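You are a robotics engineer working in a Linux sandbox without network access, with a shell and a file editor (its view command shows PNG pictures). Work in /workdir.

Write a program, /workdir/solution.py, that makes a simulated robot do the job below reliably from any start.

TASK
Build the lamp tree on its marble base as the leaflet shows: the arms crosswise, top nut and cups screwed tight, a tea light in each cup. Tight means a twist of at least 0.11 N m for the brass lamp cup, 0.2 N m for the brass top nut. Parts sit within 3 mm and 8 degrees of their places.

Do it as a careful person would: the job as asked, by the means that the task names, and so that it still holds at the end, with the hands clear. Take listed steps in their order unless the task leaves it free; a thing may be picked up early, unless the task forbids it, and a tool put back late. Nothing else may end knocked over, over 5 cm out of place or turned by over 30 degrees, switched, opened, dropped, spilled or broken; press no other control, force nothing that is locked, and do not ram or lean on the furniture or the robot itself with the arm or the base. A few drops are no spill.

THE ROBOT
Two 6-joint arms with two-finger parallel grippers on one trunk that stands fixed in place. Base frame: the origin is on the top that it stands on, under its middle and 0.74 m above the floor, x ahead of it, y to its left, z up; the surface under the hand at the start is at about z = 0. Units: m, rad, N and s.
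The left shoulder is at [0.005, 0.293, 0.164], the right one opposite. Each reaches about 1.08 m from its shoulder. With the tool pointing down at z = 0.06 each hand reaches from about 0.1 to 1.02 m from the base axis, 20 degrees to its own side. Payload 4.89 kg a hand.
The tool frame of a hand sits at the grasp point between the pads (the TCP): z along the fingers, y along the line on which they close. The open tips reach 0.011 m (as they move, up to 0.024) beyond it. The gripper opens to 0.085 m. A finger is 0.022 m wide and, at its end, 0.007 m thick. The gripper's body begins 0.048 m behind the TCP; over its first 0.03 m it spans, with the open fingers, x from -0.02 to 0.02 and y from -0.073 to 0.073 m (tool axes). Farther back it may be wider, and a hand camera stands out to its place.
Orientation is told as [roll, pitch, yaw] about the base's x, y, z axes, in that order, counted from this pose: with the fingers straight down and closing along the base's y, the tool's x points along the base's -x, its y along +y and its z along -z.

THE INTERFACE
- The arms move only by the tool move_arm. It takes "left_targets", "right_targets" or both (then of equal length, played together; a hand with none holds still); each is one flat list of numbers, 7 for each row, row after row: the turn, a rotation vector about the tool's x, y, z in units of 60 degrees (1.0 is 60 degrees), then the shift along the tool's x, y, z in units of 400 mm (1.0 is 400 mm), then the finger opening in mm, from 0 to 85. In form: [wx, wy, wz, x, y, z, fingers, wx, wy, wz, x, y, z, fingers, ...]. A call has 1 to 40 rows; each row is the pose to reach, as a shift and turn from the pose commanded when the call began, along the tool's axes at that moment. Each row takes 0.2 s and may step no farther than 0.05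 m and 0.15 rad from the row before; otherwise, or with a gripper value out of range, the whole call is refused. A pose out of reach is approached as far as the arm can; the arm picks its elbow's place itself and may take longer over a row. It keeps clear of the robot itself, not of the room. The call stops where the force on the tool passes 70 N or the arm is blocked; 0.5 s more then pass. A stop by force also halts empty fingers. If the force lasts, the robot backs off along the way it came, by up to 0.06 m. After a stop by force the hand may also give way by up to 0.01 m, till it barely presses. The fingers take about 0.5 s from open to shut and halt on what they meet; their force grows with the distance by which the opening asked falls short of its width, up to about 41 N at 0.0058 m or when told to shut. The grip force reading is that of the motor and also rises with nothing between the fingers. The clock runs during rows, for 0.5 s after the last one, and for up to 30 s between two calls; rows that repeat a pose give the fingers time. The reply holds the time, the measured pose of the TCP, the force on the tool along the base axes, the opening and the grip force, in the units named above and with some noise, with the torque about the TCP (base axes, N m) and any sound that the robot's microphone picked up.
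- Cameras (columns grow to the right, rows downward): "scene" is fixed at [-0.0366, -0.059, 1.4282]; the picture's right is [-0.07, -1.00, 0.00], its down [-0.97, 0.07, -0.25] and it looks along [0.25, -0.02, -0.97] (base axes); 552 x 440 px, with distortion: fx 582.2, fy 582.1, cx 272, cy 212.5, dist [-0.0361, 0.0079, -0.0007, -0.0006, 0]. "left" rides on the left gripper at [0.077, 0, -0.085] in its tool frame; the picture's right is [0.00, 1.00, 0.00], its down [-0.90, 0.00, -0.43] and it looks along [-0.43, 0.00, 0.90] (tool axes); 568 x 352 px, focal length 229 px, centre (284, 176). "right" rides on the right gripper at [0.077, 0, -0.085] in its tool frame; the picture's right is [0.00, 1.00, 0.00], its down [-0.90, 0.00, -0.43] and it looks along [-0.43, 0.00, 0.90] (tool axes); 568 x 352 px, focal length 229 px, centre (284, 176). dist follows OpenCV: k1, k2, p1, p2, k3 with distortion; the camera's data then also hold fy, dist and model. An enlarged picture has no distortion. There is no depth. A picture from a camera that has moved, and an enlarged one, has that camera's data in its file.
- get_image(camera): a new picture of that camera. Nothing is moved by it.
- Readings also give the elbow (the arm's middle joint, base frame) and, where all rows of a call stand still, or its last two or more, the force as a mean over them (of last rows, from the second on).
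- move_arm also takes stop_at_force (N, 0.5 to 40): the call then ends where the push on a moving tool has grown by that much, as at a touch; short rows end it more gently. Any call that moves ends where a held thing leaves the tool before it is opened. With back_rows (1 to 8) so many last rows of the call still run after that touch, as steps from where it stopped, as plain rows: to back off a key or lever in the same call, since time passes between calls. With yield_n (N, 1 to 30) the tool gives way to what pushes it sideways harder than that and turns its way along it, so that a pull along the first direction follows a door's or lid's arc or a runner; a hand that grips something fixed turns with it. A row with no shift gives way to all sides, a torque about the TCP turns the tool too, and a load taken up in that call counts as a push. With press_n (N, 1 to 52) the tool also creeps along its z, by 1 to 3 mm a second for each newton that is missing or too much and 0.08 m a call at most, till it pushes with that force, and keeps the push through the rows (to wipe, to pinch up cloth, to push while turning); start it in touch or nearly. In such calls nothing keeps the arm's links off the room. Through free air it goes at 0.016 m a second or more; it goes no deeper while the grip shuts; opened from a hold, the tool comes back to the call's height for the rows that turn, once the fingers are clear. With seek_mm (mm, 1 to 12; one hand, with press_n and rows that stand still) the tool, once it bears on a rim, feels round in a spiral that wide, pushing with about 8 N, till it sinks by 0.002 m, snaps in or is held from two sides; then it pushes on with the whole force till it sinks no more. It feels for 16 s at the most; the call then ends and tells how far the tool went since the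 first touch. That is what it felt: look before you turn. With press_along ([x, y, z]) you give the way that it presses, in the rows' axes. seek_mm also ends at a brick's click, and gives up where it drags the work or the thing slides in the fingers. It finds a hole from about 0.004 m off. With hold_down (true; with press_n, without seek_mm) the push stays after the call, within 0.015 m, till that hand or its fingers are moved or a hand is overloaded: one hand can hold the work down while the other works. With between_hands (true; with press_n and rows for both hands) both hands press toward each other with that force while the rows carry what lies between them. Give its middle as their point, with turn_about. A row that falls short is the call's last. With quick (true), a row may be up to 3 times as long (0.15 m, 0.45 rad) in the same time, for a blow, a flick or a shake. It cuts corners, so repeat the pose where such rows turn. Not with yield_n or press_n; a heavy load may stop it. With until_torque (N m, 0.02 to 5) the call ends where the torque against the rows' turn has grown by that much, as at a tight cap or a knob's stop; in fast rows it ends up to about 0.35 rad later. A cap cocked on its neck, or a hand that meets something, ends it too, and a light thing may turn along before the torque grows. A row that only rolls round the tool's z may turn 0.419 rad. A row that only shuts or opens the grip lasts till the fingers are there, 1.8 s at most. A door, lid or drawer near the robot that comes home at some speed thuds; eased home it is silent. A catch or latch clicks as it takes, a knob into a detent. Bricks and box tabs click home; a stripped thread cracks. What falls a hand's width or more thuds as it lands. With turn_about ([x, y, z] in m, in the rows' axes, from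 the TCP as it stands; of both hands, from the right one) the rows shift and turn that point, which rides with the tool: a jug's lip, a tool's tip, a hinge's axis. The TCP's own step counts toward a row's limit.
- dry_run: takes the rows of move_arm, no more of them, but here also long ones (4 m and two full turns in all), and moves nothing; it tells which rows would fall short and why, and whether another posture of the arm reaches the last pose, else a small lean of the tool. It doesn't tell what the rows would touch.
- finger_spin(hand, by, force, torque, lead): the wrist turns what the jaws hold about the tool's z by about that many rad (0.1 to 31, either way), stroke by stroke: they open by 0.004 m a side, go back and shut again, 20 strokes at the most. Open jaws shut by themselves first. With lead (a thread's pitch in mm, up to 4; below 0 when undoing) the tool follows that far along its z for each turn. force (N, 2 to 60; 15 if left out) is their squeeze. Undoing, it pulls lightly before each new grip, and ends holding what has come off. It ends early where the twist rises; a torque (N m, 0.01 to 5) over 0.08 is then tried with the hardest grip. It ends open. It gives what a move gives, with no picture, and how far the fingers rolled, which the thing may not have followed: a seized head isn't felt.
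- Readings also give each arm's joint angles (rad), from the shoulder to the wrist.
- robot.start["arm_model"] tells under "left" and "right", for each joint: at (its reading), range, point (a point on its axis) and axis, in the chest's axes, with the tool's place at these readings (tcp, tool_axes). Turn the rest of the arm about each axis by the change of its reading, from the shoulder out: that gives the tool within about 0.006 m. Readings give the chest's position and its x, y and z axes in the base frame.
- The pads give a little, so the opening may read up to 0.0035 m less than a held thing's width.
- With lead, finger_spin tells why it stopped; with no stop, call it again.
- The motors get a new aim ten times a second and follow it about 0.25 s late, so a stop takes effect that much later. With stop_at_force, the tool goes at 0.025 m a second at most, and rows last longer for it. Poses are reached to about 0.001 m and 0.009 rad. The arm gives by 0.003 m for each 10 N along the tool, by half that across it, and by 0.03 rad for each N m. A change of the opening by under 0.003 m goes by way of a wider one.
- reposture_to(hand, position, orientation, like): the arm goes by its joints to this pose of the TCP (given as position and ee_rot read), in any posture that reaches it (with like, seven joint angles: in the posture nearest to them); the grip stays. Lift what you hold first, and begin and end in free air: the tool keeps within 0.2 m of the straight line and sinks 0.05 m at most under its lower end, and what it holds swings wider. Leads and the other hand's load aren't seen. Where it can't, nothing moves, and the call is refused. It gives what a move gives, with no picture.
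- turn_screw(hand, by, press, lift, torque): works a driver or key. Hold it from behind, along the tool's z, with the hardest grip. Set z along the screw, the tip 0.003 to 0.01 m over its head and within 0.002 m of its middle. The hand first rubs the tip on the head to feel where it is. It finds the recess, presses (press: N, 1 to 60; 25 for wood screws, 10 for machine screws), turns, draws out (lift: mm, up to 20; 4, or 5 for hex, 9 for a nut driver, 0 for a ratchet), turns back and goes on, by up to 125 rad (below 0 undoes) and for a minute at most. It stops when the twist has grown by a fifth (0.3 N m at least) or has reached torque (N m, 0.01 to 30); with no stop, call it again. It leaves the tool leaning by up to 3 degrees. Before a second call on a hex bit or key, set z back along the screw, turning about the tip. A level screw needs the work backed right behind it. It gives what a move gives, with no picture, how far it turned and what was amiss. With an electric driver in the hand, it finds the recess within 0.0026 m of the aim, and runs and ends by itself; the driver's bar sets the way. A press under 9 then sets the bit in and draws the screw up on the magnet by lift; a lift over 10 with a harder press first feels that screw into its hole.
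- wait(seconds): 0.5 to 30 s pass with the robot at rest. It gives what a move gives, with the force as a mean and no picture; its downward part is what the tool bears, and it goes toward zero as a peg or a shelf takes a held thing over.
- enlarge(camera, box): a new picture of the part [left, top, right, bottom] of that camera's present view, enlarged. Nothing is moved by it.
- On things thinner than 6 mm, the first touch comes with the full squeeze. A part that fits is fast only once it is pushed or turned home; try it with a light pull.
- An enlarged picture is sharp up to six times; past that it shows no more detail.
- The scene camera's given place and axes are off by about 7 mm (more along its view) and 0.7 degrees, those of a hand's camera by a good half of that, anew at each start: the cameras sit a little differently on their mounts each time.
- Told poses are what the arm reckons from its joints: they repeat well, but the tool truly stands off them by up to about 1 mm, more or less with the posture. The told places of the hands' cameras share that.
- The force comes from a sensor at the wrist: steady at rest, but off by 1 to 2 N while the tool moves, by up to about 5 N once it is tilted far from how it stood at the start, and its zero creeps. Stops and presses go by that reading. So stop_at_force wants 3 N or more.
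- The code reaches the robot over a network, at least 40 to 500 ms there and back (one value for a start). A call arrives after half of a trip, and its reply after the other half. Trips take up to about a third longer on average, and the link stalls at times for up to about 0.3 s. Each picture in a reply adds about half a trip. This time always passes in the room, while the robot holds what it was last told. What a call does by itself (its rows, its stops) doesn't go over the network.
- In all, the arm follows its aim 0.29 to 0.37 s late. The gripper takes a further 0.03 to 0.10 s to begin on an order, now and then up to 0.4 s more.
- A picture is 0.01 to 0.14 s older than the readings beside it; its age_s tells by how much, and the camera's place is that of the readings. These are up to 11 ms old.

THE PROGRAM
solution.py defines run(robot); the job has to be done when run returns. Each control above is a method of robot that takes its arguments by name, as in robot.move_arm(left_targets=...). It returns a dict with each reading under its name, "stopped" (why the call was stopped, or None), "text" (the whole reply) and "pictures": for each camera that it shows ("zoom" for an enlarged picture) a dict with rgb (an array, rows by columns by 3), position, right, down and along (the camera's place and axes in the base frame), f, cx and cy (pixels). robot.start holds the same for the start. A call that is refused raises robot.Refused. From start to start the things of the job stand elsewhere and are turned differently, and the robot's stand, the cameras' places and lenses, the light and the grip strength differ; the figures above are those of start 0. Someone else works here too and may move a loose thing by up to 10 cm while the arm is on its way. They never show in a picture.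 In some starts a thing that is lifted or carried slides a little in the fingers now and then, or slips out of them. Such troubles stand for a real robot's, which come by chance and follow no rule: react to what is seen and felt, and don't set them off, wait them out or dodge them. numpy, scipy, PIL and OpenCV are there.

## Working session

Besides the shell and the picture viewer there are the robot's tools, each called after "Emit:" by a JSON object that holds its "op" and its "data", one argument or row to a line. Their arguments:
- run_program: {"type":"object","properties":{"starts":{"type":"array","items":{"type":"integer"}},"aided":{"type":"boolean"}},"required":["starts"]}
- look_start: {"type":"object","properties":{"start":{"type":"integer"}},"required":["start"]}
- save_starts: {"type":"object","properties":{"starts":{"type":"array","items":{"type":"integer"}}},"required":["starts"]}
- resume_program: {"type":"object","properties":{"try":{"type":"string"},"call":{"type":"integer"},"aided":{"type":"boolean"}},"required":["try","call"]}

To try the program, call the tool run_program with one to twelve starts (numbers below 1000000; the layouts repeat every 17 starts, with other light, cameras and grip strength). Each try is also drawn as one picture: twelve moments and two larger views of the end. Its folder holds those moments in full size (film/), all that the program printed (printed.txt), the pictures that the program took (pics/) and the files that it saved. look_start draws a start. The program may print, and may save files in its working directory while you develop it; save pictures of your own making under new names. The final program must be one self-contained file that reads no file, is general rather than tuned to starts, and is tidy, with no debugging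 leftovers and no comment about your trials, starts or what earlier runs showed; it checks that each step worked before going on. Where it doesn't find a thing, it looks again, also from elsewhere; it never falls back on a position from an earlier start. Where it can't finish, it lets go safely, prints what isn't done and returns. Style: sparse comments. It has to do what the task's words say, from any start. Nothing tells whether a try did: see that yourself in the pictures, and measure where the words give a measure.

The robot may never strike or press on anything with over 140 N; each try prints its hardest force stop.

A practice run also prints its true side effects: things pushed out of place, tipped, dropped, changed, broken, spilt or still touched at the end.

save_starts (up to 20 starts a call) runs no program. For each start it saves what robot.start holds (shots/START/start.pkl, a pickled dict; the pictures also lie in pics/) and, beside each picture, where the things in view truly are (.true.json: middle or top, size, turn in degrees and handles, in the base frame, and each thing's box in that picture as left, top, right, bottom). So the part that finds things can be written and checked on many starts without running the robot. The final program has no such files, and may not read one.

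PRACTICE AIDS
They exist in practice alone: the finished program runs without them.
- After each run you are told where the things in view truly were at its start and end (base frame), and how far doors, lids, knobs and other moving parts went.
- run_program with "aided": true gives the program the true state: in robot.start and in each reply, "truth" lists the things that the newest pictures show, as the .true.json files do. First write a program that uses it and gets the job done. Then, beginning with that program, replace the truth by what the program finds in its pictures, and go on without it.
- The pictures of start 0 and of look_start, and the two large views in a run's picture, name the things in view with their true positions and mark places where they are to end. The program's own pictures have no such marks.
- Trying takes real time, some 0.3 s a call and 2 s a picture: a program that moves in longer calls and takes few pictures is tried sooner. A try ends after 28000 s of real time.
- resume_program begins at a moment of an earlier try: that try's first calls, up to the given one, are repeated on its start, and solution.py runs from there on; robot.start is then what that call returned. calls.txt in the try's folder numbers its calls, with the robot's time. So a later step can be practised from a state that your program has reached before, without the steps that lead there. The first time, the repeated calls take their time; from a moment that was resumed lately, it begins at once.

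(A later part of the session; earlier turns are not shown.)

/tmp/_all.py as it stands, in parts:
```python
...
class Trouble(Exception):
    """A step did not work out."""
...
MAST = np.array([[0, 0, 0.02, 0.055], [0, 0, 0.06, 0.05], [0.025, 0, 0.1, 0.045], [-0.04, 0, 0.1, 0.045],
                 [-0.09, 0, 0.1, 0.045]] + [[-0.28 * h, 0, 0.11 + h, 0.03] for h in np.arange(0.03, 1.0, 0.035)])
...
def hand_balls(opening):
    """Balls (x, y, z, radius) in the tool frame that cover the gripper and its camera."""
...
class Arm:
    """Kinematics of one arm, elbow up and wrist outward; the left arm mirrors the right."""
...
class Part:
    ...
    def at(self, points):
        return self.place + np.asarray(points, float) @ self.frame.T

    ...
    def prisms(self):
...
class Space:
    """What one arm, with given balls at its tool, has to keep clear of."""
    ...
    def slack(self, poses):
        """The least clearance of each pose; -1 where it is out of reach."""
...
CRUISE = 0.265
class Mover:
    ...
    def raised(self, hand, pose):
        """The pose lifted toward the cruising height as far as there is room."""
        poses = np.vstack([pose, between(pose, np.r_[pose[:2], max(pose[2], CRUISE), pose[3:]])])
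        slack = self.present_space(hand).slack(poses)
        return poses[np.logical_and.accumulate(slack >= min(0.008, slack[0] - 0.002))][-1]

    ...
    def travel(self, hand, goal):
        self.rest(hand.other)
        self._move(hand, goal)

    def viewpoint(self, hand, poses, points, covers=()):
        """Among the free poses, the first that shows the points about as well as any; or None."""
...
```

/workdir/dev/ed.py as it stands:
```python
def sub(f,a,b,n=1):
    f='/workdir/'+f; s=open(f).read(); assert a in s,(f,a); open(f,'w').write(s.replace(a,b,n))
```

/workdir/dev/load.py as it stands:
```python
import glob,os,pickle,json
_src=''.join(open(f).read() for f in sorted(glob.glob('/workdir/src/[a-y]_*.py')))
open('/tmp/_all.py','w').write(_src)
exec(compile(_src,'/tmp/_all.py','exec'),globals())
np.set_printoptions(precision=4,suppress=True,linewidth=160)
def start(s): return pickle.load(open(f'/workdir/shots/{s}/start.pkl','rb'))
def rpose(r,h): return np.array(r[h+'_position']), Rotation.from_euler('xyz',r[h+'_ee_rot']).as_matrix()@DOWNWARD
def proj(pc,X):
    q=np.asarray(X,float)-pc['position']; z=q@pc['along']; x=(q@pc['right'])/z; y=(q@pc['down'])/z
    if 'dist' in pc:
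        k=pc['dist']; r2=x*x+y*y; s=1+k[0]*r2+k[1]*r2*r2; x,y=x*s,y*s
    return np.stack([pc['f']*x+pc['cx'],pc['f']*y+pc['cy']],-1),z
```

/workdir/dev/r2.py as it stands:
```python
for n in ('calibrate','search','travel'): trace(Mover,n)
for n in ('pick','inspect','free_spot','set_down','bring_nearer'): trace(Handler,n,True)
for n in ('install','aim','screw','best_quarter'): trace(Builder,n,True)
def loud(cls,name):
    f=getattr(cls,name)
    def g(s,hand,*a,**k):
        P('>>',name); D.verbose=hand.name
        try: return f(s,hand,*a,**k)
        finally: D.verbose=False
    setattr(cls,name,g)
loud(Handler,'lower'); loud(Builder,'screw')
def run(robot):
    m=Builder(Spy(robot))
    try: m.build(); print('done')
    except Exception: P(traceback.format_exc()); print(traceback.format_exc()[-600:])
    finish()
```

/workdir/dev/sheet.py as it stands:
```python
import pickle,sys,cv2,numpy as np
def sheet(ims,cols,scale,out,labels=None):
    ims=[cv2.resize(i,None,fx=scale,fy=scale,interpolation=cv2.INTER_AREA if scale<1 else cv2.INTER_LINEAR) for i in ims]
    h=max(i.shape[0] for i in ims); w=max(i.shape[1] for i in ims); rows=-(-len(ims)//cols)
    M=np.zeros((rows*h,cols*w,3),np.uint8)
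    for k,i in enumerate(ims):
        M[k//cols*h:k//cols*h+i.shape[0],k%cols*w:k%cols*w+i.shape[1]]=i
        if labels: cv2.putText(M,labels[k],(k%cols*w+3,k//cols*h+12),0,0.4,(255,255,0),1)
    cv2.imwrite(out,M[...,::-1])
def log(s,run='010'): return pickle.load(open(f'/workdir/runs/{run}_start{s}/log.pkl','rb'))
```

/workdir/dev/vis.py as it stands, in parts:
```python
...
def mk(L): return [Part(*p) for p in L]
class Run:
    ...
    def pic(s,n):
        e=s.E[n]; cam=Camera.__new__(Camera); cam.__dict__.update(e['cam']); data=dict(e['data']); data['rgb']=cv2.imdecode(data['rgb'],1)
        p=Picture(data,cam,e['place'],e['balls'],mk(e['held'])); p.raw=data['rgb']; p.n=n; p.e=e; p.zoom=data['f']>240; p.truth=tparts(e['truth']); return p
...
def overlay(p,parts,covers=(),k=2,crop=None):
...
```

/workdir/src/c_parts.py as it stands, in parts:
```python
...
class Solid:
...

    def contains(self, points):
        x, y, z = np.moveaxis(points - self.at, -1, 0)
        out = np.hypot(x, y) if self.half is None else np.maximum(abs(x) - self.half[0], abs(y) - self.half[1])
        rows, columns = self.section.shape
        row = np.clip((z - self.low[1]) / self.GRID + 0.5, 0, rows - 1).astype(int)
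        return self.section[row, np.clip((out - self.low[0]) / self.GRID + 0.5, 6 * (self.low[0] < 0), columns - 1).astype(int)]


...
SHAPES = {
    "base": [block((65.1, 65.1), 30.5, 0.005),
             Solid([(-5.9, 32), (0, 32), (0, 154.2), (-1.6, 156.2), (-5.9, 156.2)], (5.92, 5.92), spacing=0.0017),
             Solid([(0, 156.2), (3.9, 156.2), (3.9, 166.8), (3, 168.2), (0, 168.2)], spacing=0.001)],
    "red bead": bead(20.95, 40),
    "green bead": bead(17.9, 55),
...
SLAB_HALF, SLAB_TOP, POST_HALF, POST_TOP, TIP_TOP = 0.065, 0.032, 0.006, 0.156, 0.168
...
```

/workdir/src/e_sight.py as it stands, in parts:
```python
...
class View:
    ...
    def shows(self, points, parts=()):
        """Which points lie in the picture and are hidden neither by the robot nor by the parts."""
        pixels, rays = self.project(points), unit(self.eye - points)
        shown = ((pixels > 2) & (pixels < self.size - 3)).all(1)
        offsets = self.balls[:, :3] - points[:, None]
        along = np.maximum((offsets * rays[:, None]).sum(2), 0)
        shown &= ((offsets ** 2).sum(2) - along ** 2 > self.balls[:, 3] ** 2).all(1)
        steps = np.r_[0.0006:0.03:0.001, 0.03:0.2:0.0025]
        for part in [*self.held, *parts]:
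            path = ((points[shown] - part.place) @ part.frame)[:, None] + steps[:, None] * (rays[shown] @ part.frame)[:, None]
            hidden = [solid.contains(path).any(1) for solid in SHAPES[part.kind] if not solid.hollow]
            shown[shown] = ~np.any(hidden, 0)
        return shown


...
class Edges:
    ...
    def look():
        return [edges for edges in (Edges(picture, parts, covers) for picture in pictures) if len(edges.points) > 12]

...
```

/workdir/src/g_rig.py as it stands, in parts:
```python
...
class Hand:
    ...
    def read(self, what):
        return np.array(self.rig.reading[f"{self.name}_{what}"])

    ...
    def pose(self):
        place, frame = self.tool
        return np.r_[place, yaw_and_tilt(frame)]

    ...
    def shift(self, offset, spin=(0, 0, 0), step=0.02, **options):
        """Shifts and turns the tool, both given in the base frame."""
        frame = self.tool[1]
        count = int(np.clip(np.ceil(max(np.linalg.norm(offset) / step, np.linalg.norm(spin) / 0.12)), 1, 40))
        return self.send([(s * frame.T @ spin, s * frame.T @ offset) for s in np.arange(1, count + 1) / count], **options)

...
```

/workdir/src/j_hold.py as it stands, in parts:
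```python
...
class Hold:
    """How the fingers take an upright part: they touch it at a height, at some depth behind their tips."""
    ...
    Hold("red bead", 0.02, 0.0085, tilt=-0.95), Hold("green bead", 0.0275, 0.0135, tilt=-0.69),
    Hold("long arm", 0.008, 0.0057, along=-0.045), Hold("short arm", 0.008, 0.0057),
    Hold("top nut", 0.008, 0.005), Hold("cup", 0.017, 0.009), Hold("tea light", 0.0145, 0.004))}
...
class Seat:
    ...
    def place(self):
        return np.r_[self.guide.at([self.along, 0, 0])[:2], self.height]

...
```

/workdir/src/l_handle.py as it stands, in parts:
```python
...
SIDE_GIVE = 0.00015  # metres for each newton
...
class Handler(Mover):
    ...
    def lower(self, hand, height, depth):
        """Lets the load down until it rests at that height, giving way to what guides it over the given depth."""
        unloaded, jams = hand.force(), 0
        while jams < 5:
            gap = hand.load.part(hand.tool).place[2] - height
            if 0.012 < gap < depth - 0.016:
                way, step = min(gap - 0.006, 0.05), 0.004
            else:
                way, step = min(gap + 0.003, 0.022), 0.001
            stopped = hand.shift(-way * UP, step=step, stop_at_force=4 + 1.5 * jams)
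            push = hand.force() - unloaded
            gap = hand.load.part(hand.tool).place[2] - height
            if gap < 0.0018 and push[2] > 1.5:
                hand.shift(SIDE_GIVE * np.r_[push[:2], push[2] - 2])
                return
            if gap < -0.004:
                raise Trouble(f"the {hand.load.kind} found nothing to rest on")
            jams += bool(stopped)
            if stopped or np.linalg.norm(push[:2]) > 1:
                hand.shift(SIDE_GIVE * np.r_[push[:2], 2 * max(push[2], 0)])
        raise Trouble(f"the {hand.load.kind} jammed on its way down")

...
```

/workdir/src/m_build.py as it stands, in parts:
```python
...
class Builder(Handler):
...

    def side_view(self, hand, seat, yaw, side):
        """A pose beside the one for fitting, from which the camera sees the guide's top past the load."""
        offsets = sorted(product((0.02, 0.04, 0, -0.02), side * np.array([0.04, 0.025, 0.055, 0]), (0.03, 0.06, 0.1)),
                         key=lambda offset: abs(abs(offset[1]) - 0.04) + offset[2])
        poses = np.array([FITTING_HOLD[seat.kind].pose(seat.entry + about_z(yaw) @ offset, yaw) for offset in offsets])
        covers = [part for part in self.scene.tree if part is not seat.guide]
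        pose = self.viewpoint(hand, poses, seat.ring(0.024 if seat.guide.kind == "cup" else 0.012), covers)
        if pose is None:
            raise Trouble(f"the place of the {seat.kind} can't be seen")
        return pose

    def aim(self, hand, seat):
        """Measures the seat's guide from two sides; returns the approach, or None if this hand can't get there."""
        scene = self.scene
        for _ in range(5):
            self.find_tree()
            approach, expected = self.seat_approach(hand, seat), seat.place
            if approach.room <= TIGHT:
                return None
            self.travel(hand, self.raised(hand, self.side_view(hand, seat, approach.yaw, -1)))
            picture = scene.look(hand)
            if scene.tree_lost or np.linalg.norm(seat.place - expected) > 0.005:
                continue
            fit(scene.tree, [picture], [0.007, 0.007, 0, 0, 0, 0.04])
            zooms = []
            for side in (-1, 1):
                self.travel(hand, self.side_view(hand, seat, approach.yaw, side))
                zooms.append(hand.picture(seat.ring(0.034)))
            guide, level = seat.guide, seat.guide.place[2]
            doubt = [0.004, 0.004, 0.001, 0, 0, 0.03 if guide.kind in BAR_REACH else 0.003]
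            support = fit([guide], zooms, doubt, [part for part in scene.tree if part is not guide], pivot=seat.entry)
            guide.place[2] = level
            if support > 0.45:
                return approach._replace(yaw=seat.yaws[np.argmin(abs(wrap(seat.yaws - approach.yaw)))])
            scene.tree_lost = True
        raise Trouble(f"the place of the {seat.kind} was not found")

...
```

```bash
cd /workdir; sed -n '/install red/,$p' runs/014_start1/trace.txt | cut -c1-260 | head -70; sed -n '/install red/,$p' runs/014_start0/trace.txt | grep -v "travel\|   wt" | cut -c1-200 | head -40
```

```text
[  92.9 c66 p33] install red bead@[ 0.3009 -0.02    0.032 ]
[  92.9 c66 p33] search  [ 0.3009 -0.02   -0.    ]
[  92.9 c66 p33] search  None
[  92.9 c66 p33] pick right red bead@[0.1387 0.0286 0.    ] hold-0.95
[  96.5 c67 p33] travel right [ 0.1456  0.0195  0.2208 -0.9163 -0.95  ]
[ 102.1 c71 p34] travel right [ 0.1456  0.0195  0.0882 -0.9163 -0.95  ]
[ 105.8 c74 p35]   fit red beadx1 pics[35] sup 0.97 at [0.1398 0.0284 0.0012] moved [ 1.1 -0.2  1.2] err [ 0.8 -0.6  1.2] tilt 0/0.0 0.3s
[ 105.8 c74 p35]     match red bead 0.90
[ 105.8 c74 p35]   fit red beadx1 pics[35] sup 0.98 at [0.1396 0.0286 0.    ] moved [-0.  0.  0.] err [ 0.6 -0.4  0. ] tilt 0/0.0 0.2s
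[ 105.8 c74 p35]     match red bead 0.91
[ 126.8 c87 p35]   forget red bead [0.1396 0.0286 0.    ] err [ 0.6 -0.4  0. ] tilt 0/0.0
[ 128.4 c88 p35]   -> pick True
[ 128.4 c88 p35] aim right red bead@[ 0.3009 -0.02    0.032 ]
[ 128.4 c88 p35] search  [ 0.3009 -0.02   -0.    ]
[ 128.4 c88 p35] travel right [ 0.2885 -0.0943  0.265  -0.9163 -0.95  ]
[ 133.7 c92 p36]   fit basex1 pics[36] sup 0.49 at [ 0.2982 -0.0205  0.    ] moved [-2.6 -0.5  0. ] err [-2.8 -0.5  0.1] tilt 0/0.0 dyaw 1.1 0.1s
[ 133.7 c92 p36] travel right [ 0.2859 -0.0948  0.2262 -0.9163 -0.95  ]
[ 137.0 c95 p37] travel right [ 0.3732 -0.0279  0.2262 -0.9163 -0.95  ]
[ 140.4 c98 p38]   fit basex1 pics[37, 38] sup 0.79 at [ 0.3013 -0.0205  0.    ] moved [3. 0. 0.] err [ 0.3 -0.5  0.1] tilt 0/0.0 dyaw 1.1 0.2s
[ 140.4 c98 p38]   -> aim [np.float64(0.008), np.float64(-0.916), np.float64(0.0)]
[ 140.4 c98 p38] travel right [ 0.3082 -0.0296  0.2242 -0.9163 -0.95  ]
[ 142.6 c99 p38] inspect right
[ 143.9 c101 p39]   fit red beadx1 pics[39] sup 0.92 at [ 0.3005 -0.0199  0.1959] moved [-0.1  0.2  0.5] err [0.5 0.1 0.9] tilt 0/0.1 0.2s
[ 143.9 c101 p39]   fit red beadx1 pics[39] sup 0.92 at [ 0.3005 -0.0199  0.1959] moved [-0.1  0.2  0.6] err [0.5 0.1 0.9] tilt 0/0.2 0.1s
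[ 143.9 c101 p39]   fit red beadx1 pics[39] sup 0.92 at [ 0.3005 -0.0199  0.1959] moved [-0.1  0.2  0.6] err [0.5 0.1 0.9] tilt 0/0.2 0.1s
[ 143.9 c101 p39]   -> inspect True
[ 151.1 c106 p39] >> lower
[ 151.1 c107 p39]    wt [0.3084, -0.0309, 0.2004] [0.009, 0.941, -0.918] F [-0.6, -0.8, -0.5] T [0.06, -0.05, -0.02] w 0.0411 38.1
[ 152.4 c108 p39]    mv right 22 {'stop_at_force': 4.0} [0.3088, -0.0309, 0.1781] [0.009, 0.941, -0.918] F [-0.4, -0.7, 0.0] T [-0.01, -0.07, -0.01] w 0.0411 38.2 | None | 
[ 157.8 c109 p39]    wt [0.3088, -0.0309, 0.1781] [0.009, 0.939, -0.918] F [-0.2, -0.6, 0.2] T [-0.03, -0.08, 0.03] w 0.0411 38.5
[ 159.1 c110 p39]    mv right 13 {'stop_at_force': 4.0} [0.3091, -0.0308, 0.1282] [0.009, 0.941, -0.918] F [-0.4, -0.3, 0.2] T [-0.06, -0.09, 0.03] w 0.0411 39.0 | None | 
[ 162.7 c111 p39]    wt [0.3091, -0.0308, 0.1282] [0.009, 0.939, -0.918] F [-0.4, -0.3, 0.1] T [-0.04, -0.09, 0.02] w 0.0411 39.1
[ 164.1 c112 p39]    mv right 13 {'stop_at_force': 4.0} [0.3086, -0.031, 0.0782] [0.009, 0.939, -0.918] F [-0.2, -0.7, 0.5] T [-0.05, -0.08, 0.03] w 0.0411 38.4 | None | 
[ 167.7 c113 p39]    wt [0.3085, -0.031, 0.0782] [0.009, 0.939, -0.918] F [-0.1, -0.5, 0.3] T [-0.05, -0.06, 0.05] w 0.0411 38.7
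[ 168.9 c114 p39]    mv right 4 {'stop_at_force': 4.0} [0.3089, -0.0311, 0.0662] [0.011, 0.939, -0.918] F [-0.6, -0.4, 0.3] T [-0.04, -0.1, 0.01] w 0.0411 38.4 | None | 
[ 170.8 c115 p39]    wt [0.3088, -0.0312, 0.0662] [0.009, 0.939, -0.918] F [-0.6, -0.5, 0.1] T [-0.02, -0.1, 0.0] w 0.0411 38.5
[ 172.1 c116 p39]    mv right 10 {'stop_at_force': 4.0} [0.3087, -0.031, 0.0606] [0.009, 0.941, -0.918] F [-0.4, -0.1, 0.8] T [-0.01, -0.07, 0.02] w 0.0411 38.0 | stopped in row 8 (right hand): the force on the tool changed by as much as was asked; the command
[ 174.5 c117 p39]    wt [0.3087, -0.031, 0.0607] [0.009, 0.941, -0.918] F [-0.5, -0.3, 0.7] T [0.0, -0.08, 0.01] w 0.0411 38.0
[ 175.8 c118 p39]    mv right 1 {} [0.3088, -0.031, 0.0607] [0.009, 0.941, -0.918] F [-0.5, -0.4, 0.7] T [0.0, -0.06, 0.02] w 0.0411 38.8 | None | 
[ 177.0 c119 p39]    mv right 4 {'stop_at_force': 5.5} [0.3088, -0.0311, 0.0606] [0.009, 0.941, -0.918] F [-0.4, 0.0, 0.9] T [-0.02, -0.07, 0.02] w 0.0411 38.2 | stopped in row 4 (right hand): the force on the tool changed by as much as was asked; the commande
[ 178.7 c120 p39]    wt [0.3088, -0.0311, 0.0606] [0.009, 0.941, -0.918] F [-0.1, -0.3, 0.6] T [-0.01, -0.04, 0.05] w 0.0411 38.6
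[ 180.0 c121 p39]    mv right 1 {} [0.3088, -0.0311, 0.0606] [0.009, 0.941, -0.918] F [-0.3, -0.2, 0.5] T [0.0, -0.04, 0.03] w 0.0411 38.5 | None | 
[ 181.2 c122 p39]    mv right 4 {'stop_at_force': 7.0} [0.3089, -0.0311, 0.0606] [0.009, 0.941, -0.918] F [-0.8, -0.1, 1.3] T [0.03, -0.05, 0.0] w 0.0411 38.5 | stopped in row 4 (right hand): the force on the tool changed by as much as was asked; the commanded
[ 182.9 c123 p39]    wt [0.3089, -0.0312, 0.0606] [0.009, 0.941, -0.918] F [-1.0, -0.6, 0.8] T [0.04, -0.08, -0.04] w 0.0411 38.3
[ 184.3 c124 p39]    mv right 1 {} [0.3089, -0.0312, 0.0606] [0.009, 0.941, -0.918] F [-0.8, -0.5, 0.8] T [0.03, -0.09, -0.02] w 0.0411 38.0 | None | 
[ 185.4 c125 p39]    mv right 4 {'stop_at_force': 8.5} [0.3092, -0.0313, 0.0604] [0.007, 0.946, -0.92] F [0.0, -0.3, 0.5] T [0.01, -0.02, 0.05] w 0.0411 38.3 | stopped in row 4 (right hand): the force on the tool changed by as much as was asked; the commanded 
[ 187.3 c126 p39]    wt [0.3091, -0.0313, 0.0604] [0.007, 0.946, -0.92] F [0.0, -0.3, 0.1] T [-0.01, -0.03, 0.06] w 0.0411 38.5
[ 188.6 c127 p39]    mv right 1 {} [0.3091, -0.0313, 0.0604] [0.007, 0.946, -0.92] F [-0.3, -0.4, 0.0] T [0.02, -0.05, 0.02] w 0.0411 38.9 | None | 
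[ 189.8 c128 p39]    mv right 4 {'stop_at_force': 10.0} [0.3092, -0.0313, 0.0604] [0.007, 0.948, -0.92] F [-0.2, -0.2, 0.8] T [0.04, 0.01, 0.05] w 0.0411 38.8 | stopped in row 4 (right hand): the force on the tool changed by as much as was asked; the commanded
[ 191.6 c129 p39]    wt [0.3091, -0.0313, 0.0605] [0.007, 0.946, -0.92] F [-0.4, 0.1, 0.2] T [0.02, -0.04, 0.04] w 0.0411 38.2
[ 192.9 c130 p39]    mv right 1 {} [0.3091, -0.0313, 0.0605] [0.007, 0.946, -0.92] F [-0.2, -0.1, 0.0] T [0.03, -0.01, 0.04] w 0.0411 38.1 | None | 
[ 194.1 c130 p39] Traceback (most recent call last):
  File "solution.py", line 1734, in run
    try: m.build(); print('done')
         ~~~~~~~^^
  File "solution.py", line 1640, in build
    self.install(on_post("red bead", base))
    ~~~~~~~~~~~~^^^^^^^^^^^^^^^^^^^^^^^^^^^
  File "solution.py", line 1714, in g
    P(name,*[show(x) for x in a]); r=f(s,*a,**k)
                                     ~^^^^^^^^^^
  File "solution.py", line 1612, in install
    approach = self.put(hand, seat)
  File "solution.py", line 1561, in put
    self.lower(hand, seat.height + standing_out, seat.depth - standing_out)
    ~~~~~~~~~~^^^^^^^^^^^^^^^^^^^^^^^^^^^^^^^^^^^^^^^^^^^^^^^^^^^^^^^^^^^^^
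  File "solution.py", line 1728, in g
    try: return f(s,hand,*a,**k)
                ~^^^^^^^^^^^^^^^
  File "solution.py", line 1416, in lower
[  78.1 c64 p31] install red bead@[0.2402 0.0408 0.032 ]
[  78.1 c64 p31] search  [ 0.2402  0.0408 -0.    ]
[  78.1 c64 p31] search  None
[  78.1 c64 p31] pick right red bead@[ 0.4542 -0.1126  0.    ] hold-0.95
[  85.6 c68 p32]   forget green bead [0.407  0.0764 0.    ] err [ 0.   0.4 -0.5] tilt 0/0.0
[  89.0 c71 p33]   fit red beadx1 pics[33] sup 0.96 at [ 0.4544 -0.1123  0.0004] moved [0.2 0.3 0.4] err [-0.6  0.7  0.4] tilt 0/0.0 0.2s
[  89.0 c71 p33]     match red bead 0.89
[  89.0 c71 p33]   fit red beadx1 pics[33] sup 0.97 at [ 0.4544 -0.1123  0.    ] moved [-0.  0.  0.] err [-0.6  0.7  0. ] tilt 0/0.0 0.1s
[  89.0 c71 p33]     match red bead 0.89
[ 107.3 c84 p33]   forget red bead [ 0.4544 -0.1123  0.    ] err [-0.6  0.7  0. ] tilt 0/0.0
[ 108.7 c85 p33]   -> pick True
[ 108.7 c85 p33] aim right red bead@[0.2402 0.0408 0.032 ]
[ 108.7 c85 p33] search  [ 0.2402  0.0408 -0.    ]
[ 115.1 c90 p34]   fit basex1 pics[34] sup 0.65 at [0.2395 0.0409 0.    ] moved [-0.7  0.1  0. ] err [-0.5 -0.1  0.1] tilt 0/0.0 dyaw 0.2 0.1s
[ 120.5 c96 p36]   fit basex1 pics[35, 36] sup 0.83 at [0.2396 0.0409 0.0001] moved [0.1 0.  0.1] err [-0.4 -0.1  0.2] tilt 0/0.0 dyaw 0.2 0.2s
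[ 120.5 c96 p36]   -> aim [np.float64(0.008), np.float64(-1.047), np.float64(0.0)]
[ 122.2 c97 p36] inspect right
[ 123.4 c99 p37]   fit red beadx1 pics[37] sup 0.92 at [0.2394 0.0411 0.1961] moved [-0.9  0.3 -0.1] err [0.4 0.1 0.1] tilt 0/0.1 0.1s
[ 123.4 c99 p37]   fit red beadx1 pics[37] sup 0.93 at [0.2394 0.0412 0.1961] moved [-0.9  0.4 -0. ] err [0.4 0.1 0.1] tilt 0/0.2 0.1s
[ 123.4 c99 p37]   fit red beadx1 pics[37] sup 0.92 at [0.2394 0.0413 0.196 ] moved [-1.   0.5 -0.1] err [0.4 0.2 0. ] tilt 0/0.3 0.1s
[ 123.4 c99 p37]   -> inspect True
[ 129.4 c104 p37] >> lower
[ 130.6 c106 p37]    mv right 22 {'stop_at_force': 4.0} [0.2456, 0.0314, 0.1786] [0.009, 0.946, -1.042] F [-1.4, 1.1, 1.4] T [-0.36, -0.08, 0.02] w 0.0416 40.5 | None | 
[ 136.9 c108 p37]    mv right 13 {'stop_at_force': 4.0} [0.2455, 0.0315, 0.1287] [0.009, 0.946, -1.042] F [-1.5, 1.3, 1.2] T [-0.35, -0.06, 0.05] w 0.0416 40.4 | None | 
[ 141.4 c110 p37]    mv right 13 {'stop_at_force': 4.0} [0.2449, 0.0312, 0.078] [0.007, 0.946, -1.044] F [-1.1, 0.6, 1.3] T [-0.3, -0.07, -0.02] w 0.0416 40.2 | None | 
[ 146.0 c112 p37]    mv right 3 {'stop_at_force': 4.0} [0.2453, 0.0312, 0.0662] [0.009, 0.946, -1.042] F [-1.2, 1.4, 1.3] T [-0.37, -0.08, 0.06] w 0.0416 40.7 | None | 
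[ 148.5 c114 p37]    mv right 10 {'stop_at_force': 4.0} [0.2453, 0.0316, 0.0603] [0.009, 0.946, -1.042] F [-1.3, 1.3, 2.2] T [-0.33, -0.05, 0.03] w 0.0416 40.7 | stopped in row 10 (right hand): the fo
[ 152.3 c116 p37]    mv right 1 {} [0.2453, 0.0316, 0.0604] [0.009, 0.946, -1.044] F [-1.1, 1.3, 1.6] T [-0.33, -0.04, 0.06] w 0.0416 40.7 | None | 
[ 153.3 c117 p37]    mv right 4 {'stop_at_force': 5.5} [0.2453, 0.0316, 0.0603] [0.009, 0.946, -1.044] F [-1.7, 1.2, 1.9] T [-0.28, -0.05, -0.02] w 0.0416 40.7 | stopped in row 4 (right hand): the for
[ 156.0 c119 p37]    mv right 1 {} [0.2453, 0.0315, 0.0603] [0.009, 0.946, -1.044] F [-1.4, 1.0, 1.6] T [-0.27, -0.04, 0.0] w 0.0416 40.3 | None | 
[ 157.0 c120 p37]    mv right 4 {'stop_at_force': 7.0} [0.2453, 0.0315, 0.0603] [0.009, 0.946, -1.042] F [-1.2, 1.8, 1.8] T [-0.31, -0.06, 0.02] w 0.0416 40.3 | stopped in row 4 (right hand): the forc
[ 159.8 c122 p37]    mv right 1 {} [0.2453, 0.0315, 0.0603] [0.009, 0.946, -1.044] F [-1.6, 1.9, 1.6] T [-0.36, -0.08, 0.03] w 0.0416 41.3 | None | 
[ 160.8 c123 p37]    mv right 4 {'stop_at_force': 8.5} [0.2453, 0.0314, 0.0603] [0.009, 0.946, -1.044] F [-1.0, 1.6, 2.1] T [-0.32, -0.04, 0.04] w 0.0416 40.6 | stopped in row 4 (right hand): the forc
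[ 163.8 c125 p37]    mv right 1 {} [0.2453, 0.0314, 0.0603] [0.009, 0.946, -1.044] F [-1.4, 1.5, 1.6] T [-0.33, -0.06, 0.02] w 0.0416 40.3 | None | 
[ 164.8 c126 p37]    mv right 4 {'stop_at_force': 10.0} [0.2454, 0.0313, 0.0602] [0.011, 0.95, -1.042] F [-0.6, 0.1, 10.4] T [-0.27, 0.04, 0.04] w 0.0416 40.1 | None | 
[ 167.5 c128 p37]    mv right 1 {} [0.2454, 0.0314, 0.0602] [0.009, 0.95, -1.044] F [-2.6, 0.8, 7.6] T [-0.23, 0.07, 0.06] w 0.0416 40.5 | None | 
[ 173.8 c132 p38]   fit red beadx1 pics[38] sup 0.90 at [0.2393 0.0412 0.0296] moved [-0.3  0.3 -2.4] err [-0.7  0.2 -2.4] tilt 0/0.0 0.1s
[ 173.8 c132 p38]   -> install red bead@[0.2393 0.0412 0.032 ]
[ 173.8 c132 p38] best_quarter
[ 173.8 c132 p38]   -> best_quarter 0
```

```bash
cd /workdir; cat > /tmp/a.py <<'EOF'
exec(open('/workdir/dev/vis.py').read())
base=Part('base',[0.3,0,0]); arm=Arm('left',start(0))
for t,al in ((0,-.045),(0,-.055),(.1,-.045),(.15,-.042),(.15,-.045),(.2,-.04)):
    h=Hold('long arm',0.009,0.005,t,al)
    sp=Space(arm,hand_balls(0.039),base.prisms(),MAST,(-1,1,1))
    print(t,al,sp.slack([h.pose(base.at([0,0,z]),0) for z in (.072,.09,.11,.14)]))
R=Run('014_start1'); p=R.pic(36); f=p.e['fits'][0]
ims=[overlay(p,mk(f[k]),k=2,crop=40) for k in ('before','after')]
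sheet(ims,2,1,'/tmp/o.png')
EOF
python3 /tmp/a.py
```

```text
0 -0.045 [-0.0009  0.0165  0.0277  0.0313]
0 -0.055 [0.0042 0.0195 0.037  0.0402]
0.1 -0.045 [0.0067 0.0223 0.0315 0.0315]
0.15 -0.042 [0.0091 0.0242 0.029  0.029 ]
0.15 -0.045 [0.0111 0.0256 0.0317 0.0317]
0.2 -0.04 [0.0119 0.0264 0.0275 0.0275]
```

View /tmp/o.png

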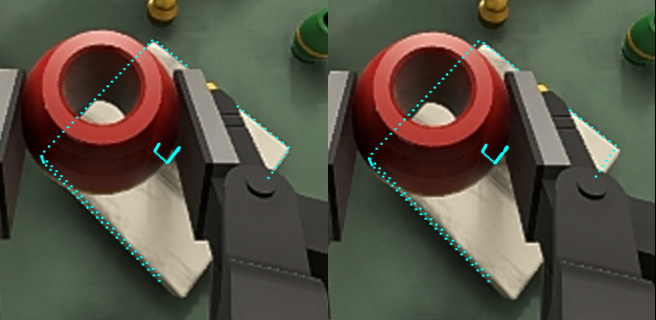

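```bash
cd /workdir; python3 - <<'EOF'
exec(open('dev/ed.py').read())
sub('src/e_sight.py','''        steps = np.r_[0.0006:0.03:0.001, 0.03:0.2:0.0025]
        for part in [*self.held, *parts]:
            path = ((points[shown] - part.place) @ part.frame)[:, None] + steps[:, None] * (rays[shown] @ part.frame)[:, None]
            hidden = [solid.contains(path).any(1) for solid in SHAPES[part.kind] if not solid.hollow]
            shown[shown] = ~np.any(hidden, 0)
        return shown
''','''        for part in [*self.held, *parts]:
            for solid in SHAPES[part.kind]:
                shown[shown] = ~solid.blocks((points[shown] - part.place) @ part.frame, rays[shown] @ part.frame)
        return shown
''')
sub('src/c_parts.py','''    def contains(self, points):''','''    def blocks(self, starts, rays):
        """Which of the rays run through the solid."""
        with np.errstate(divide="ignore", invalid="ignore"):
            bounds = (np.array([self.rings.min((0, 1)), self.rings.max((0, 1))])[:, None] - starts) / rays
        enters, leaves = np.maximum(bounds.min(0).max(1), 0.0006), bounds.max(0).min(1)
        crossing = (enters < leaves) & (not self.hollow)
        steps = enters[crossing, None] + (leaves - enters)[crossing, None] * np.linspace(0, 1, 40)
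        crossing[crossing] = self.contains(starts[crossing, None] + steps[..., None] * rays[crossing, None]).any(1)
        return crossing

    def contains(self, points):''')
sub('src/j_hold.py','Hold("long arm", 0.008, 0.0057, along=-0.045)','Hold("long arm", 0.009, 0.005, tilt=0.15, along=-0.044)')
sub('src/l_handle.py','''            if gap < 0.0018 and push[2] > 1.5:
                hand.shift(SIDE_GIVE * np.r_[push[:2], push[2] - 2])
                return
''','''            if gap < 0.0018 and (stopped or push[2] > 2):
                return
''')
sub('src/m_build.py','''            self.travel(hand, self.raised(hand, self.side_view(hand, seat, approach.yaw, -1)))
            picture = scene.look(hand)
''','''            self.travel(hand, self.top_view(hand, approach.yaw, hand.load.hold.tilt))
            picture = scene.look(hand)
''')
sub('src/m_build.py','''    def side_view(self''','''    def top_view(self, hand, yaw, tilt):
        """A pose over the tree from which the camera sees the marble slab."""
        base = self.scene.tree[0]
        offsets = sorted(product((0, 0.05, -0.05, 0.1, -0.1, 0.15, -0.15), repeat=2), key=np.linalg.norm)
        poses = np.array([[*base.place[:2] + offset, CRUISE + 0.01, yaw, tilt] for offset in offsets])
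        outline = [[x, y, SLAB_TOP] for x, y in product(np.linspace(-SLAB_HALF, SLAB_HALF, 5), repeat=2) if max(abs(x), abs(y)) > 0.05]
        pose = self.viewpoint(hand, poses, base.at(outline), self.scene.tree[1:])
        if pose is None:
            raise Trouble("the marble base can't be seen")
        return pose

    def side_view(self''')
EOF
dev/mk.sh dev/dbg.py dev/r2.py; python3 dev/t11.py 013_start0 | grep True
```

```text
('cup', np.True_) 0.84>0.90(3>1) 0.77>0.88(6>1) 0.88>0.87(1>1) 0.87>0.84(1>0)
('green bead', np.True_) 0.62>0.73(2>0) 0.52>0.77(2>1)
('long arm', np.True_) 0.99>0.81(2>1)
('red bead', np.True_) 0.81>0.86(4>1)
('short arm', np.True_) 0.99>0.87(2>1)
('tea light', np.True_) 1.00>0.70(1>1) 0.93>0.70(3>2) 0.96>0.70(3>3) 0.97>0.70(1>1)
('top nut', np.True_) 0.66>0.83(7>1) 0.62>0.85(8>1) 0.57>0.70(12>2) 0.73>0.86(4>1)
```

Emit:
{"op": "run_program", "data": {
  "starts": [0,1,2],
  "aided": true
}}

```text
start 0: the program ran to its end; ended at 727 s after 503 calls; force stops 0; side effects: lamp finial is still touched; picture: runs/015_start0/film.png
truly, at the start (base frame, m): marble lamp base middle [0.24, 0.041, 0.084], turned 9.0 degrees; red bead middle [0.455, -0.113, 0.02], turned -78.0 degrees; long lamp arm middle [0.466, 0.266, 0.012], turned -96.0 degrees; tea light middle [0.325, -0.443, 0.009], turned -79.0 degrees; tea light middle [0.291, -0.11, 0.009], turned -174.0 degrees; green bead middle [0.407, 0.076, 0.028], turned 136.0 degrees; short lamp arm middle [0.33, 0.224, 0.012], turned 8.0 degrees; tea light middle [0.531, -0.337, 0.009], turned 42.0 degrees; tea light middle [0.413, -0.194, 0.009], turned 24.0 degrees; brass lamp cup middle [0.408, -0.399, 0.012], turned 79.0 degrees; brass lamp cup middle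 [0.273, -0.2, 0.012], turned 55.0 degrees; brass lamp cup middle [0.297, -0.286, 0.012], turned 93.0 degrees; brass lamp cup middle [0.404, -0.026, 0.012], turned 145.0 degrees; brass top nut middle [0.493, 0.067, 0.023], turned -28.0 degrees; lamp tree leaflet middle [0.635, 0.0, 0.133], turned -90.0 degrees
truly, at the end (base frame, m): marble lamp base middle [0.24, 0.041, 0.084], turned 9.0 degrees; red bead middle [0.24, 0.04, 0.052], turned -79.0 degrees; long lamp arm middle [0.24, 0.041, 0.083], turned -84.0 degrees; tea light middle [0.325, -0.443, 0.009], turned -79.0 degrees; tea light middle [0.291, -0.11, 0.009], turned -174.0 degrees; green bead middle [0.239, 0.041, 0.114], turned 152.0 degrees; short lamp arm middle [0.24, 0.041, 0.153], turned 4.0 degrees; tea light middle [0.531, -0.337, 0.009], turned 42.0 degrees; tea light middle [0.413, -0.194, 0.009], turned 24.0 degrees; brass lamp cup middle [0.408, -0.399, 0.012], turned 79.0 degrees; brass lamp cup middle [0.273, -0.2, 0.012], turned 55.0 degrees; brass lamp cup middle [0.297, -0.286, 0.012], turned 93.0 degrees; brass lamp cup middle [0.404, -0.026, 0.012], turned 145.0 degrees; brass top nut middle [0.24, 0.041, 0.18], turned -141.0 degrees; lamp tree leaflet middle [0.635, 0.0, 0.133], turned -90.0 degrees
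P(name,*[show(x) for x in a]); r=f(s,*a,**k)
                                     ~^^^^^^^^^^
  File "solution.py", line 1632, in install
    self.screw(hand, seat, approach)
    ~~~~~~~~~~^^^^^^^^^^^^^^^^^^^^^^
  File "solution.py", line 1746, in g
    try: return f(s,hand,*a,**k)
                ~^^^^^^^^^^^^^^^
  File "solution.py", line 1732, in g
    P(name,*[show(x) for x in a]); r=f(s,*a,**k)
                                     ~^^^^^^^^^^
  File "solution.py", line 1618, in screw
    raise Trouble(f"the {seat.kind} did not get tight")
<run_path>.Trouble: the top nut did not get tight

start 1: the program ran to its end; ended at 831 s after 510 calls; force stops 0; side effects: lamp finial is still touched; picture: runs/015_start1/film.png
truly, at the start (base frame, m): marble lamp base middle [0.301, -0.02, 0.084], turned -96.0 degrees; red bead middle [0.139, 0.029, 0.02], turned -112.0 degrees; long lamp arm middle [0.453, 0.25, 0.012], turned -76.0 degrees; tea light middle [0.232, -0.402, 0.009], turned 67.0 degrees; tea light middle [0.445, -0.087, 0.009], turned -162.0 degrees; green bead middle [0.351, 0.141, 0.028], turned -21.0 degrees; short lamp arm middle [0.266, 0.233, 0.012], turned -110.0 degrees; tea light middle [0.457, -0.187, 0.009], turned 4.0 degrees; tea light middle [0.255, -0.308, 0.009], turned 85.0 degrees; brass lamp cup middle [0.337, -0.152, 0.012], turned -27.0 degrees; brass lamp cup middle [0.35, -0.228, 0.012], turned 75.0 degrees; brass lamp cup middle [0.099, -0.145, 0.012], turned -132.0 degrees; brass lamp cup middle [0.18, -0.188, 0.012], turned -25.0 degrees; brass top nut middle [0.228, 0.092, 0.023], turned 157.0 degrees; lamp tree leaflet middle [0.626, -0.002, 0.133], turned -89.0 degrees
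truly, at the end (base frame, m): marble lamp base middle [0.301, -0.02, 0.084], turned -96.0 degrees; red bead middle [0.302, -0.02, 0.052], turned -113.0 degrees; long lamp arm middle [0.301, -0.02, 0.083], turned -98.0 degrees; tea light middle [0.232, -0.402, 0.009], turned 67.0 degrees; tea light middle [0.445, -0.087, 0.009], turned -162.0 degrees; green bead middle [0.301, -0.021, 0.114], turned -27.0 degrees; short lamp arm middle [0.301, -0.02, 0.153], turned 170.0 degrees; tea light middle [0.457, -0.187, 0.009], turned 4.0 degrees; tea light middle [0.255, -0.308, 0.009], turned 85.0 degrees; brass lamp cup middle [0.337, -0.152, 0.012], turned -27.0 degrees; brass lamp cup middle [0.35, -0.228, 0.012], turned 75.0 degrees; brass lamp cup middle [0.099, -0.145, 0.012], turned -132.0 degrees; brass lamp cup middle [0.18, -0.188, 0.012], turned -25.0 degrees; brass top nut middle [0.301, -0.02, 0.18], turned 146.0 degrees; lamp tree leaflet middle [0.626, -0.002, 0.133], turned -89.0 degrees
P(name,*[show(x) for x in a]); r=f(s,*a,**k)
                                     ~^^^^^^^^^^
  File "solution.py", line 1632, in install
    self.screw(hand, seat, approach)
    ~~~~~~~~~~^^^^^^^^^^^^^^^^^^^^^^
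  File "solution.py", line 1746, in g
    try: return f(s,hand,*a,**k)
                ~^^^^^^^^^^^^^^^
  File "solution.py", line 1732, in g
    P(name,*[show(x) for x in a]); r=f(s,*a,**k)
                                     ~^^^^^^^^^^
  File "solution.py", line 1618, in screw
    raise Trouble(f"the {seat.kind} did not get tight")
<run_path>.Trouble: the top nut did not get tight

start 2: the program ran to its end; ended at 650 s after 442 calls; force stops 0; side effects: lamp finial is still touched; picture: runs/015_start2/film.png
truly, at the start (base frame, m): marble lamp base middle [0.325, 0.099, 0.084], turned 84.0 degrees; red bead middle [0.226, 0.249, 0.02], turned -152.0 degrees; long lamp arm middle [0.484, 0.169, 0.012], turned 80.0 degrees; tea light middle [0.411, -0.132, 0.009], turned 49.0 degrees; tea light middle [0.206, -0.375, 0.009], turned -154.0 degrees; green bead middle [0.161, 0.115, 0.028], turned 15.0 degrees; short lamp arm middle [0.406, 0.379, 0.012], turned 6.0 degrees; tea light middle [0.463, -0.353, 0.009], turned 35.0 degrees; tea light middle [0.355, -0.012, 0.009], turned -17.0 degrees; brass lamp cup middle [0.251, -0.287, 0.012], turned -111.0 degrees; brass lamp cup middle [0.263, -0.033, 0.012], turned 146.0 degrees; brass lamp cup middle [0.314, -0.146, 0.012], turned 90.0 degrees; brass lamp cup middle [0.42, -0.215, 0.012], turned -95.0 degrees; brass top nut middle [0.306, 0.223, 0.023], turned 140.0 degrees; lamp tree leaflet middle [0.634, 0.001, 0.133], turned -90.0 degrees; painted pine box middle [0.423, 0.5, 0.013], turned -88.0 degrees
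truly, at the end (base frame, m): marble lamp base middle [0.325, 0.099, 0.084], turned 84.0 degrees; red bead middle [0.324, 0.099, 0.052], turned -153.0 degrees; long lamp arm middle [0.325, 0.099, 0.084], turned 84.0 degrees; tea light middle [0.411, -0.132, 0.009], turned 49.0 degrees; tea light middle [0.206, -0.375, 0.009], turned -154.0 degrees; green bead middle [0.324, 0.1, 0.115], turned 12.0 degrees; short lamp arm middle [0.324, 0.099, 0.154], turned -6.0 degrees; tea light middle [0.463, -0.353, 0.009], turned 35.0 degrees; tea light middle [0.355, -0.012, 0.009], turned -17.0 degrees; brass lamp cup middle [0.251, -0.287, 0.012], turned -111.0 degrees; brass lamp cup middle [0.263, -0.033, 0.012], turned 146.0 degrees; brass lamp cup middle [0.314, -0.146, 0.012], turned 90.0 degrees; brass lamp cup middle [0.42, -0.215, 0.012], turned -95.0 degrees; brass top nut middle [0.325, 0.099, 0.186], turned -149.0 degrees; lamp tree leaflet middle [0.634, 0.001, 0.133], turned -90.0 degrees; red pot middle [0.323, 0.455, 0.009], turned -90.0 degrees
P(name,*[show(x) for x in a]); r=f(s,*a,**k)
                                     ~^^^^^^^^^^
  File "solution.py", line 1632, in install
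    self.screw(hand, seat, approach)
    ~~~~~~~~~~^^^^^^^^^^^^^^^^^^^^^^
  File "solution.py", line 1746, in g
    try: return f(s,hand,*a,**k)
                ~^^^^^^^^^^^^^^^
  File "solution.py", line 1732, in g
    P(name,*[show(x) for x in a]); r=f(s,*a,**k)
                                     ~^^^^^^^^^^
  File "solution.py", line 1618, in screw
    raise Trouble(f"the {seat.kind} did not get tight")
<run_path>.Trouble: the top nut did not get tight
```

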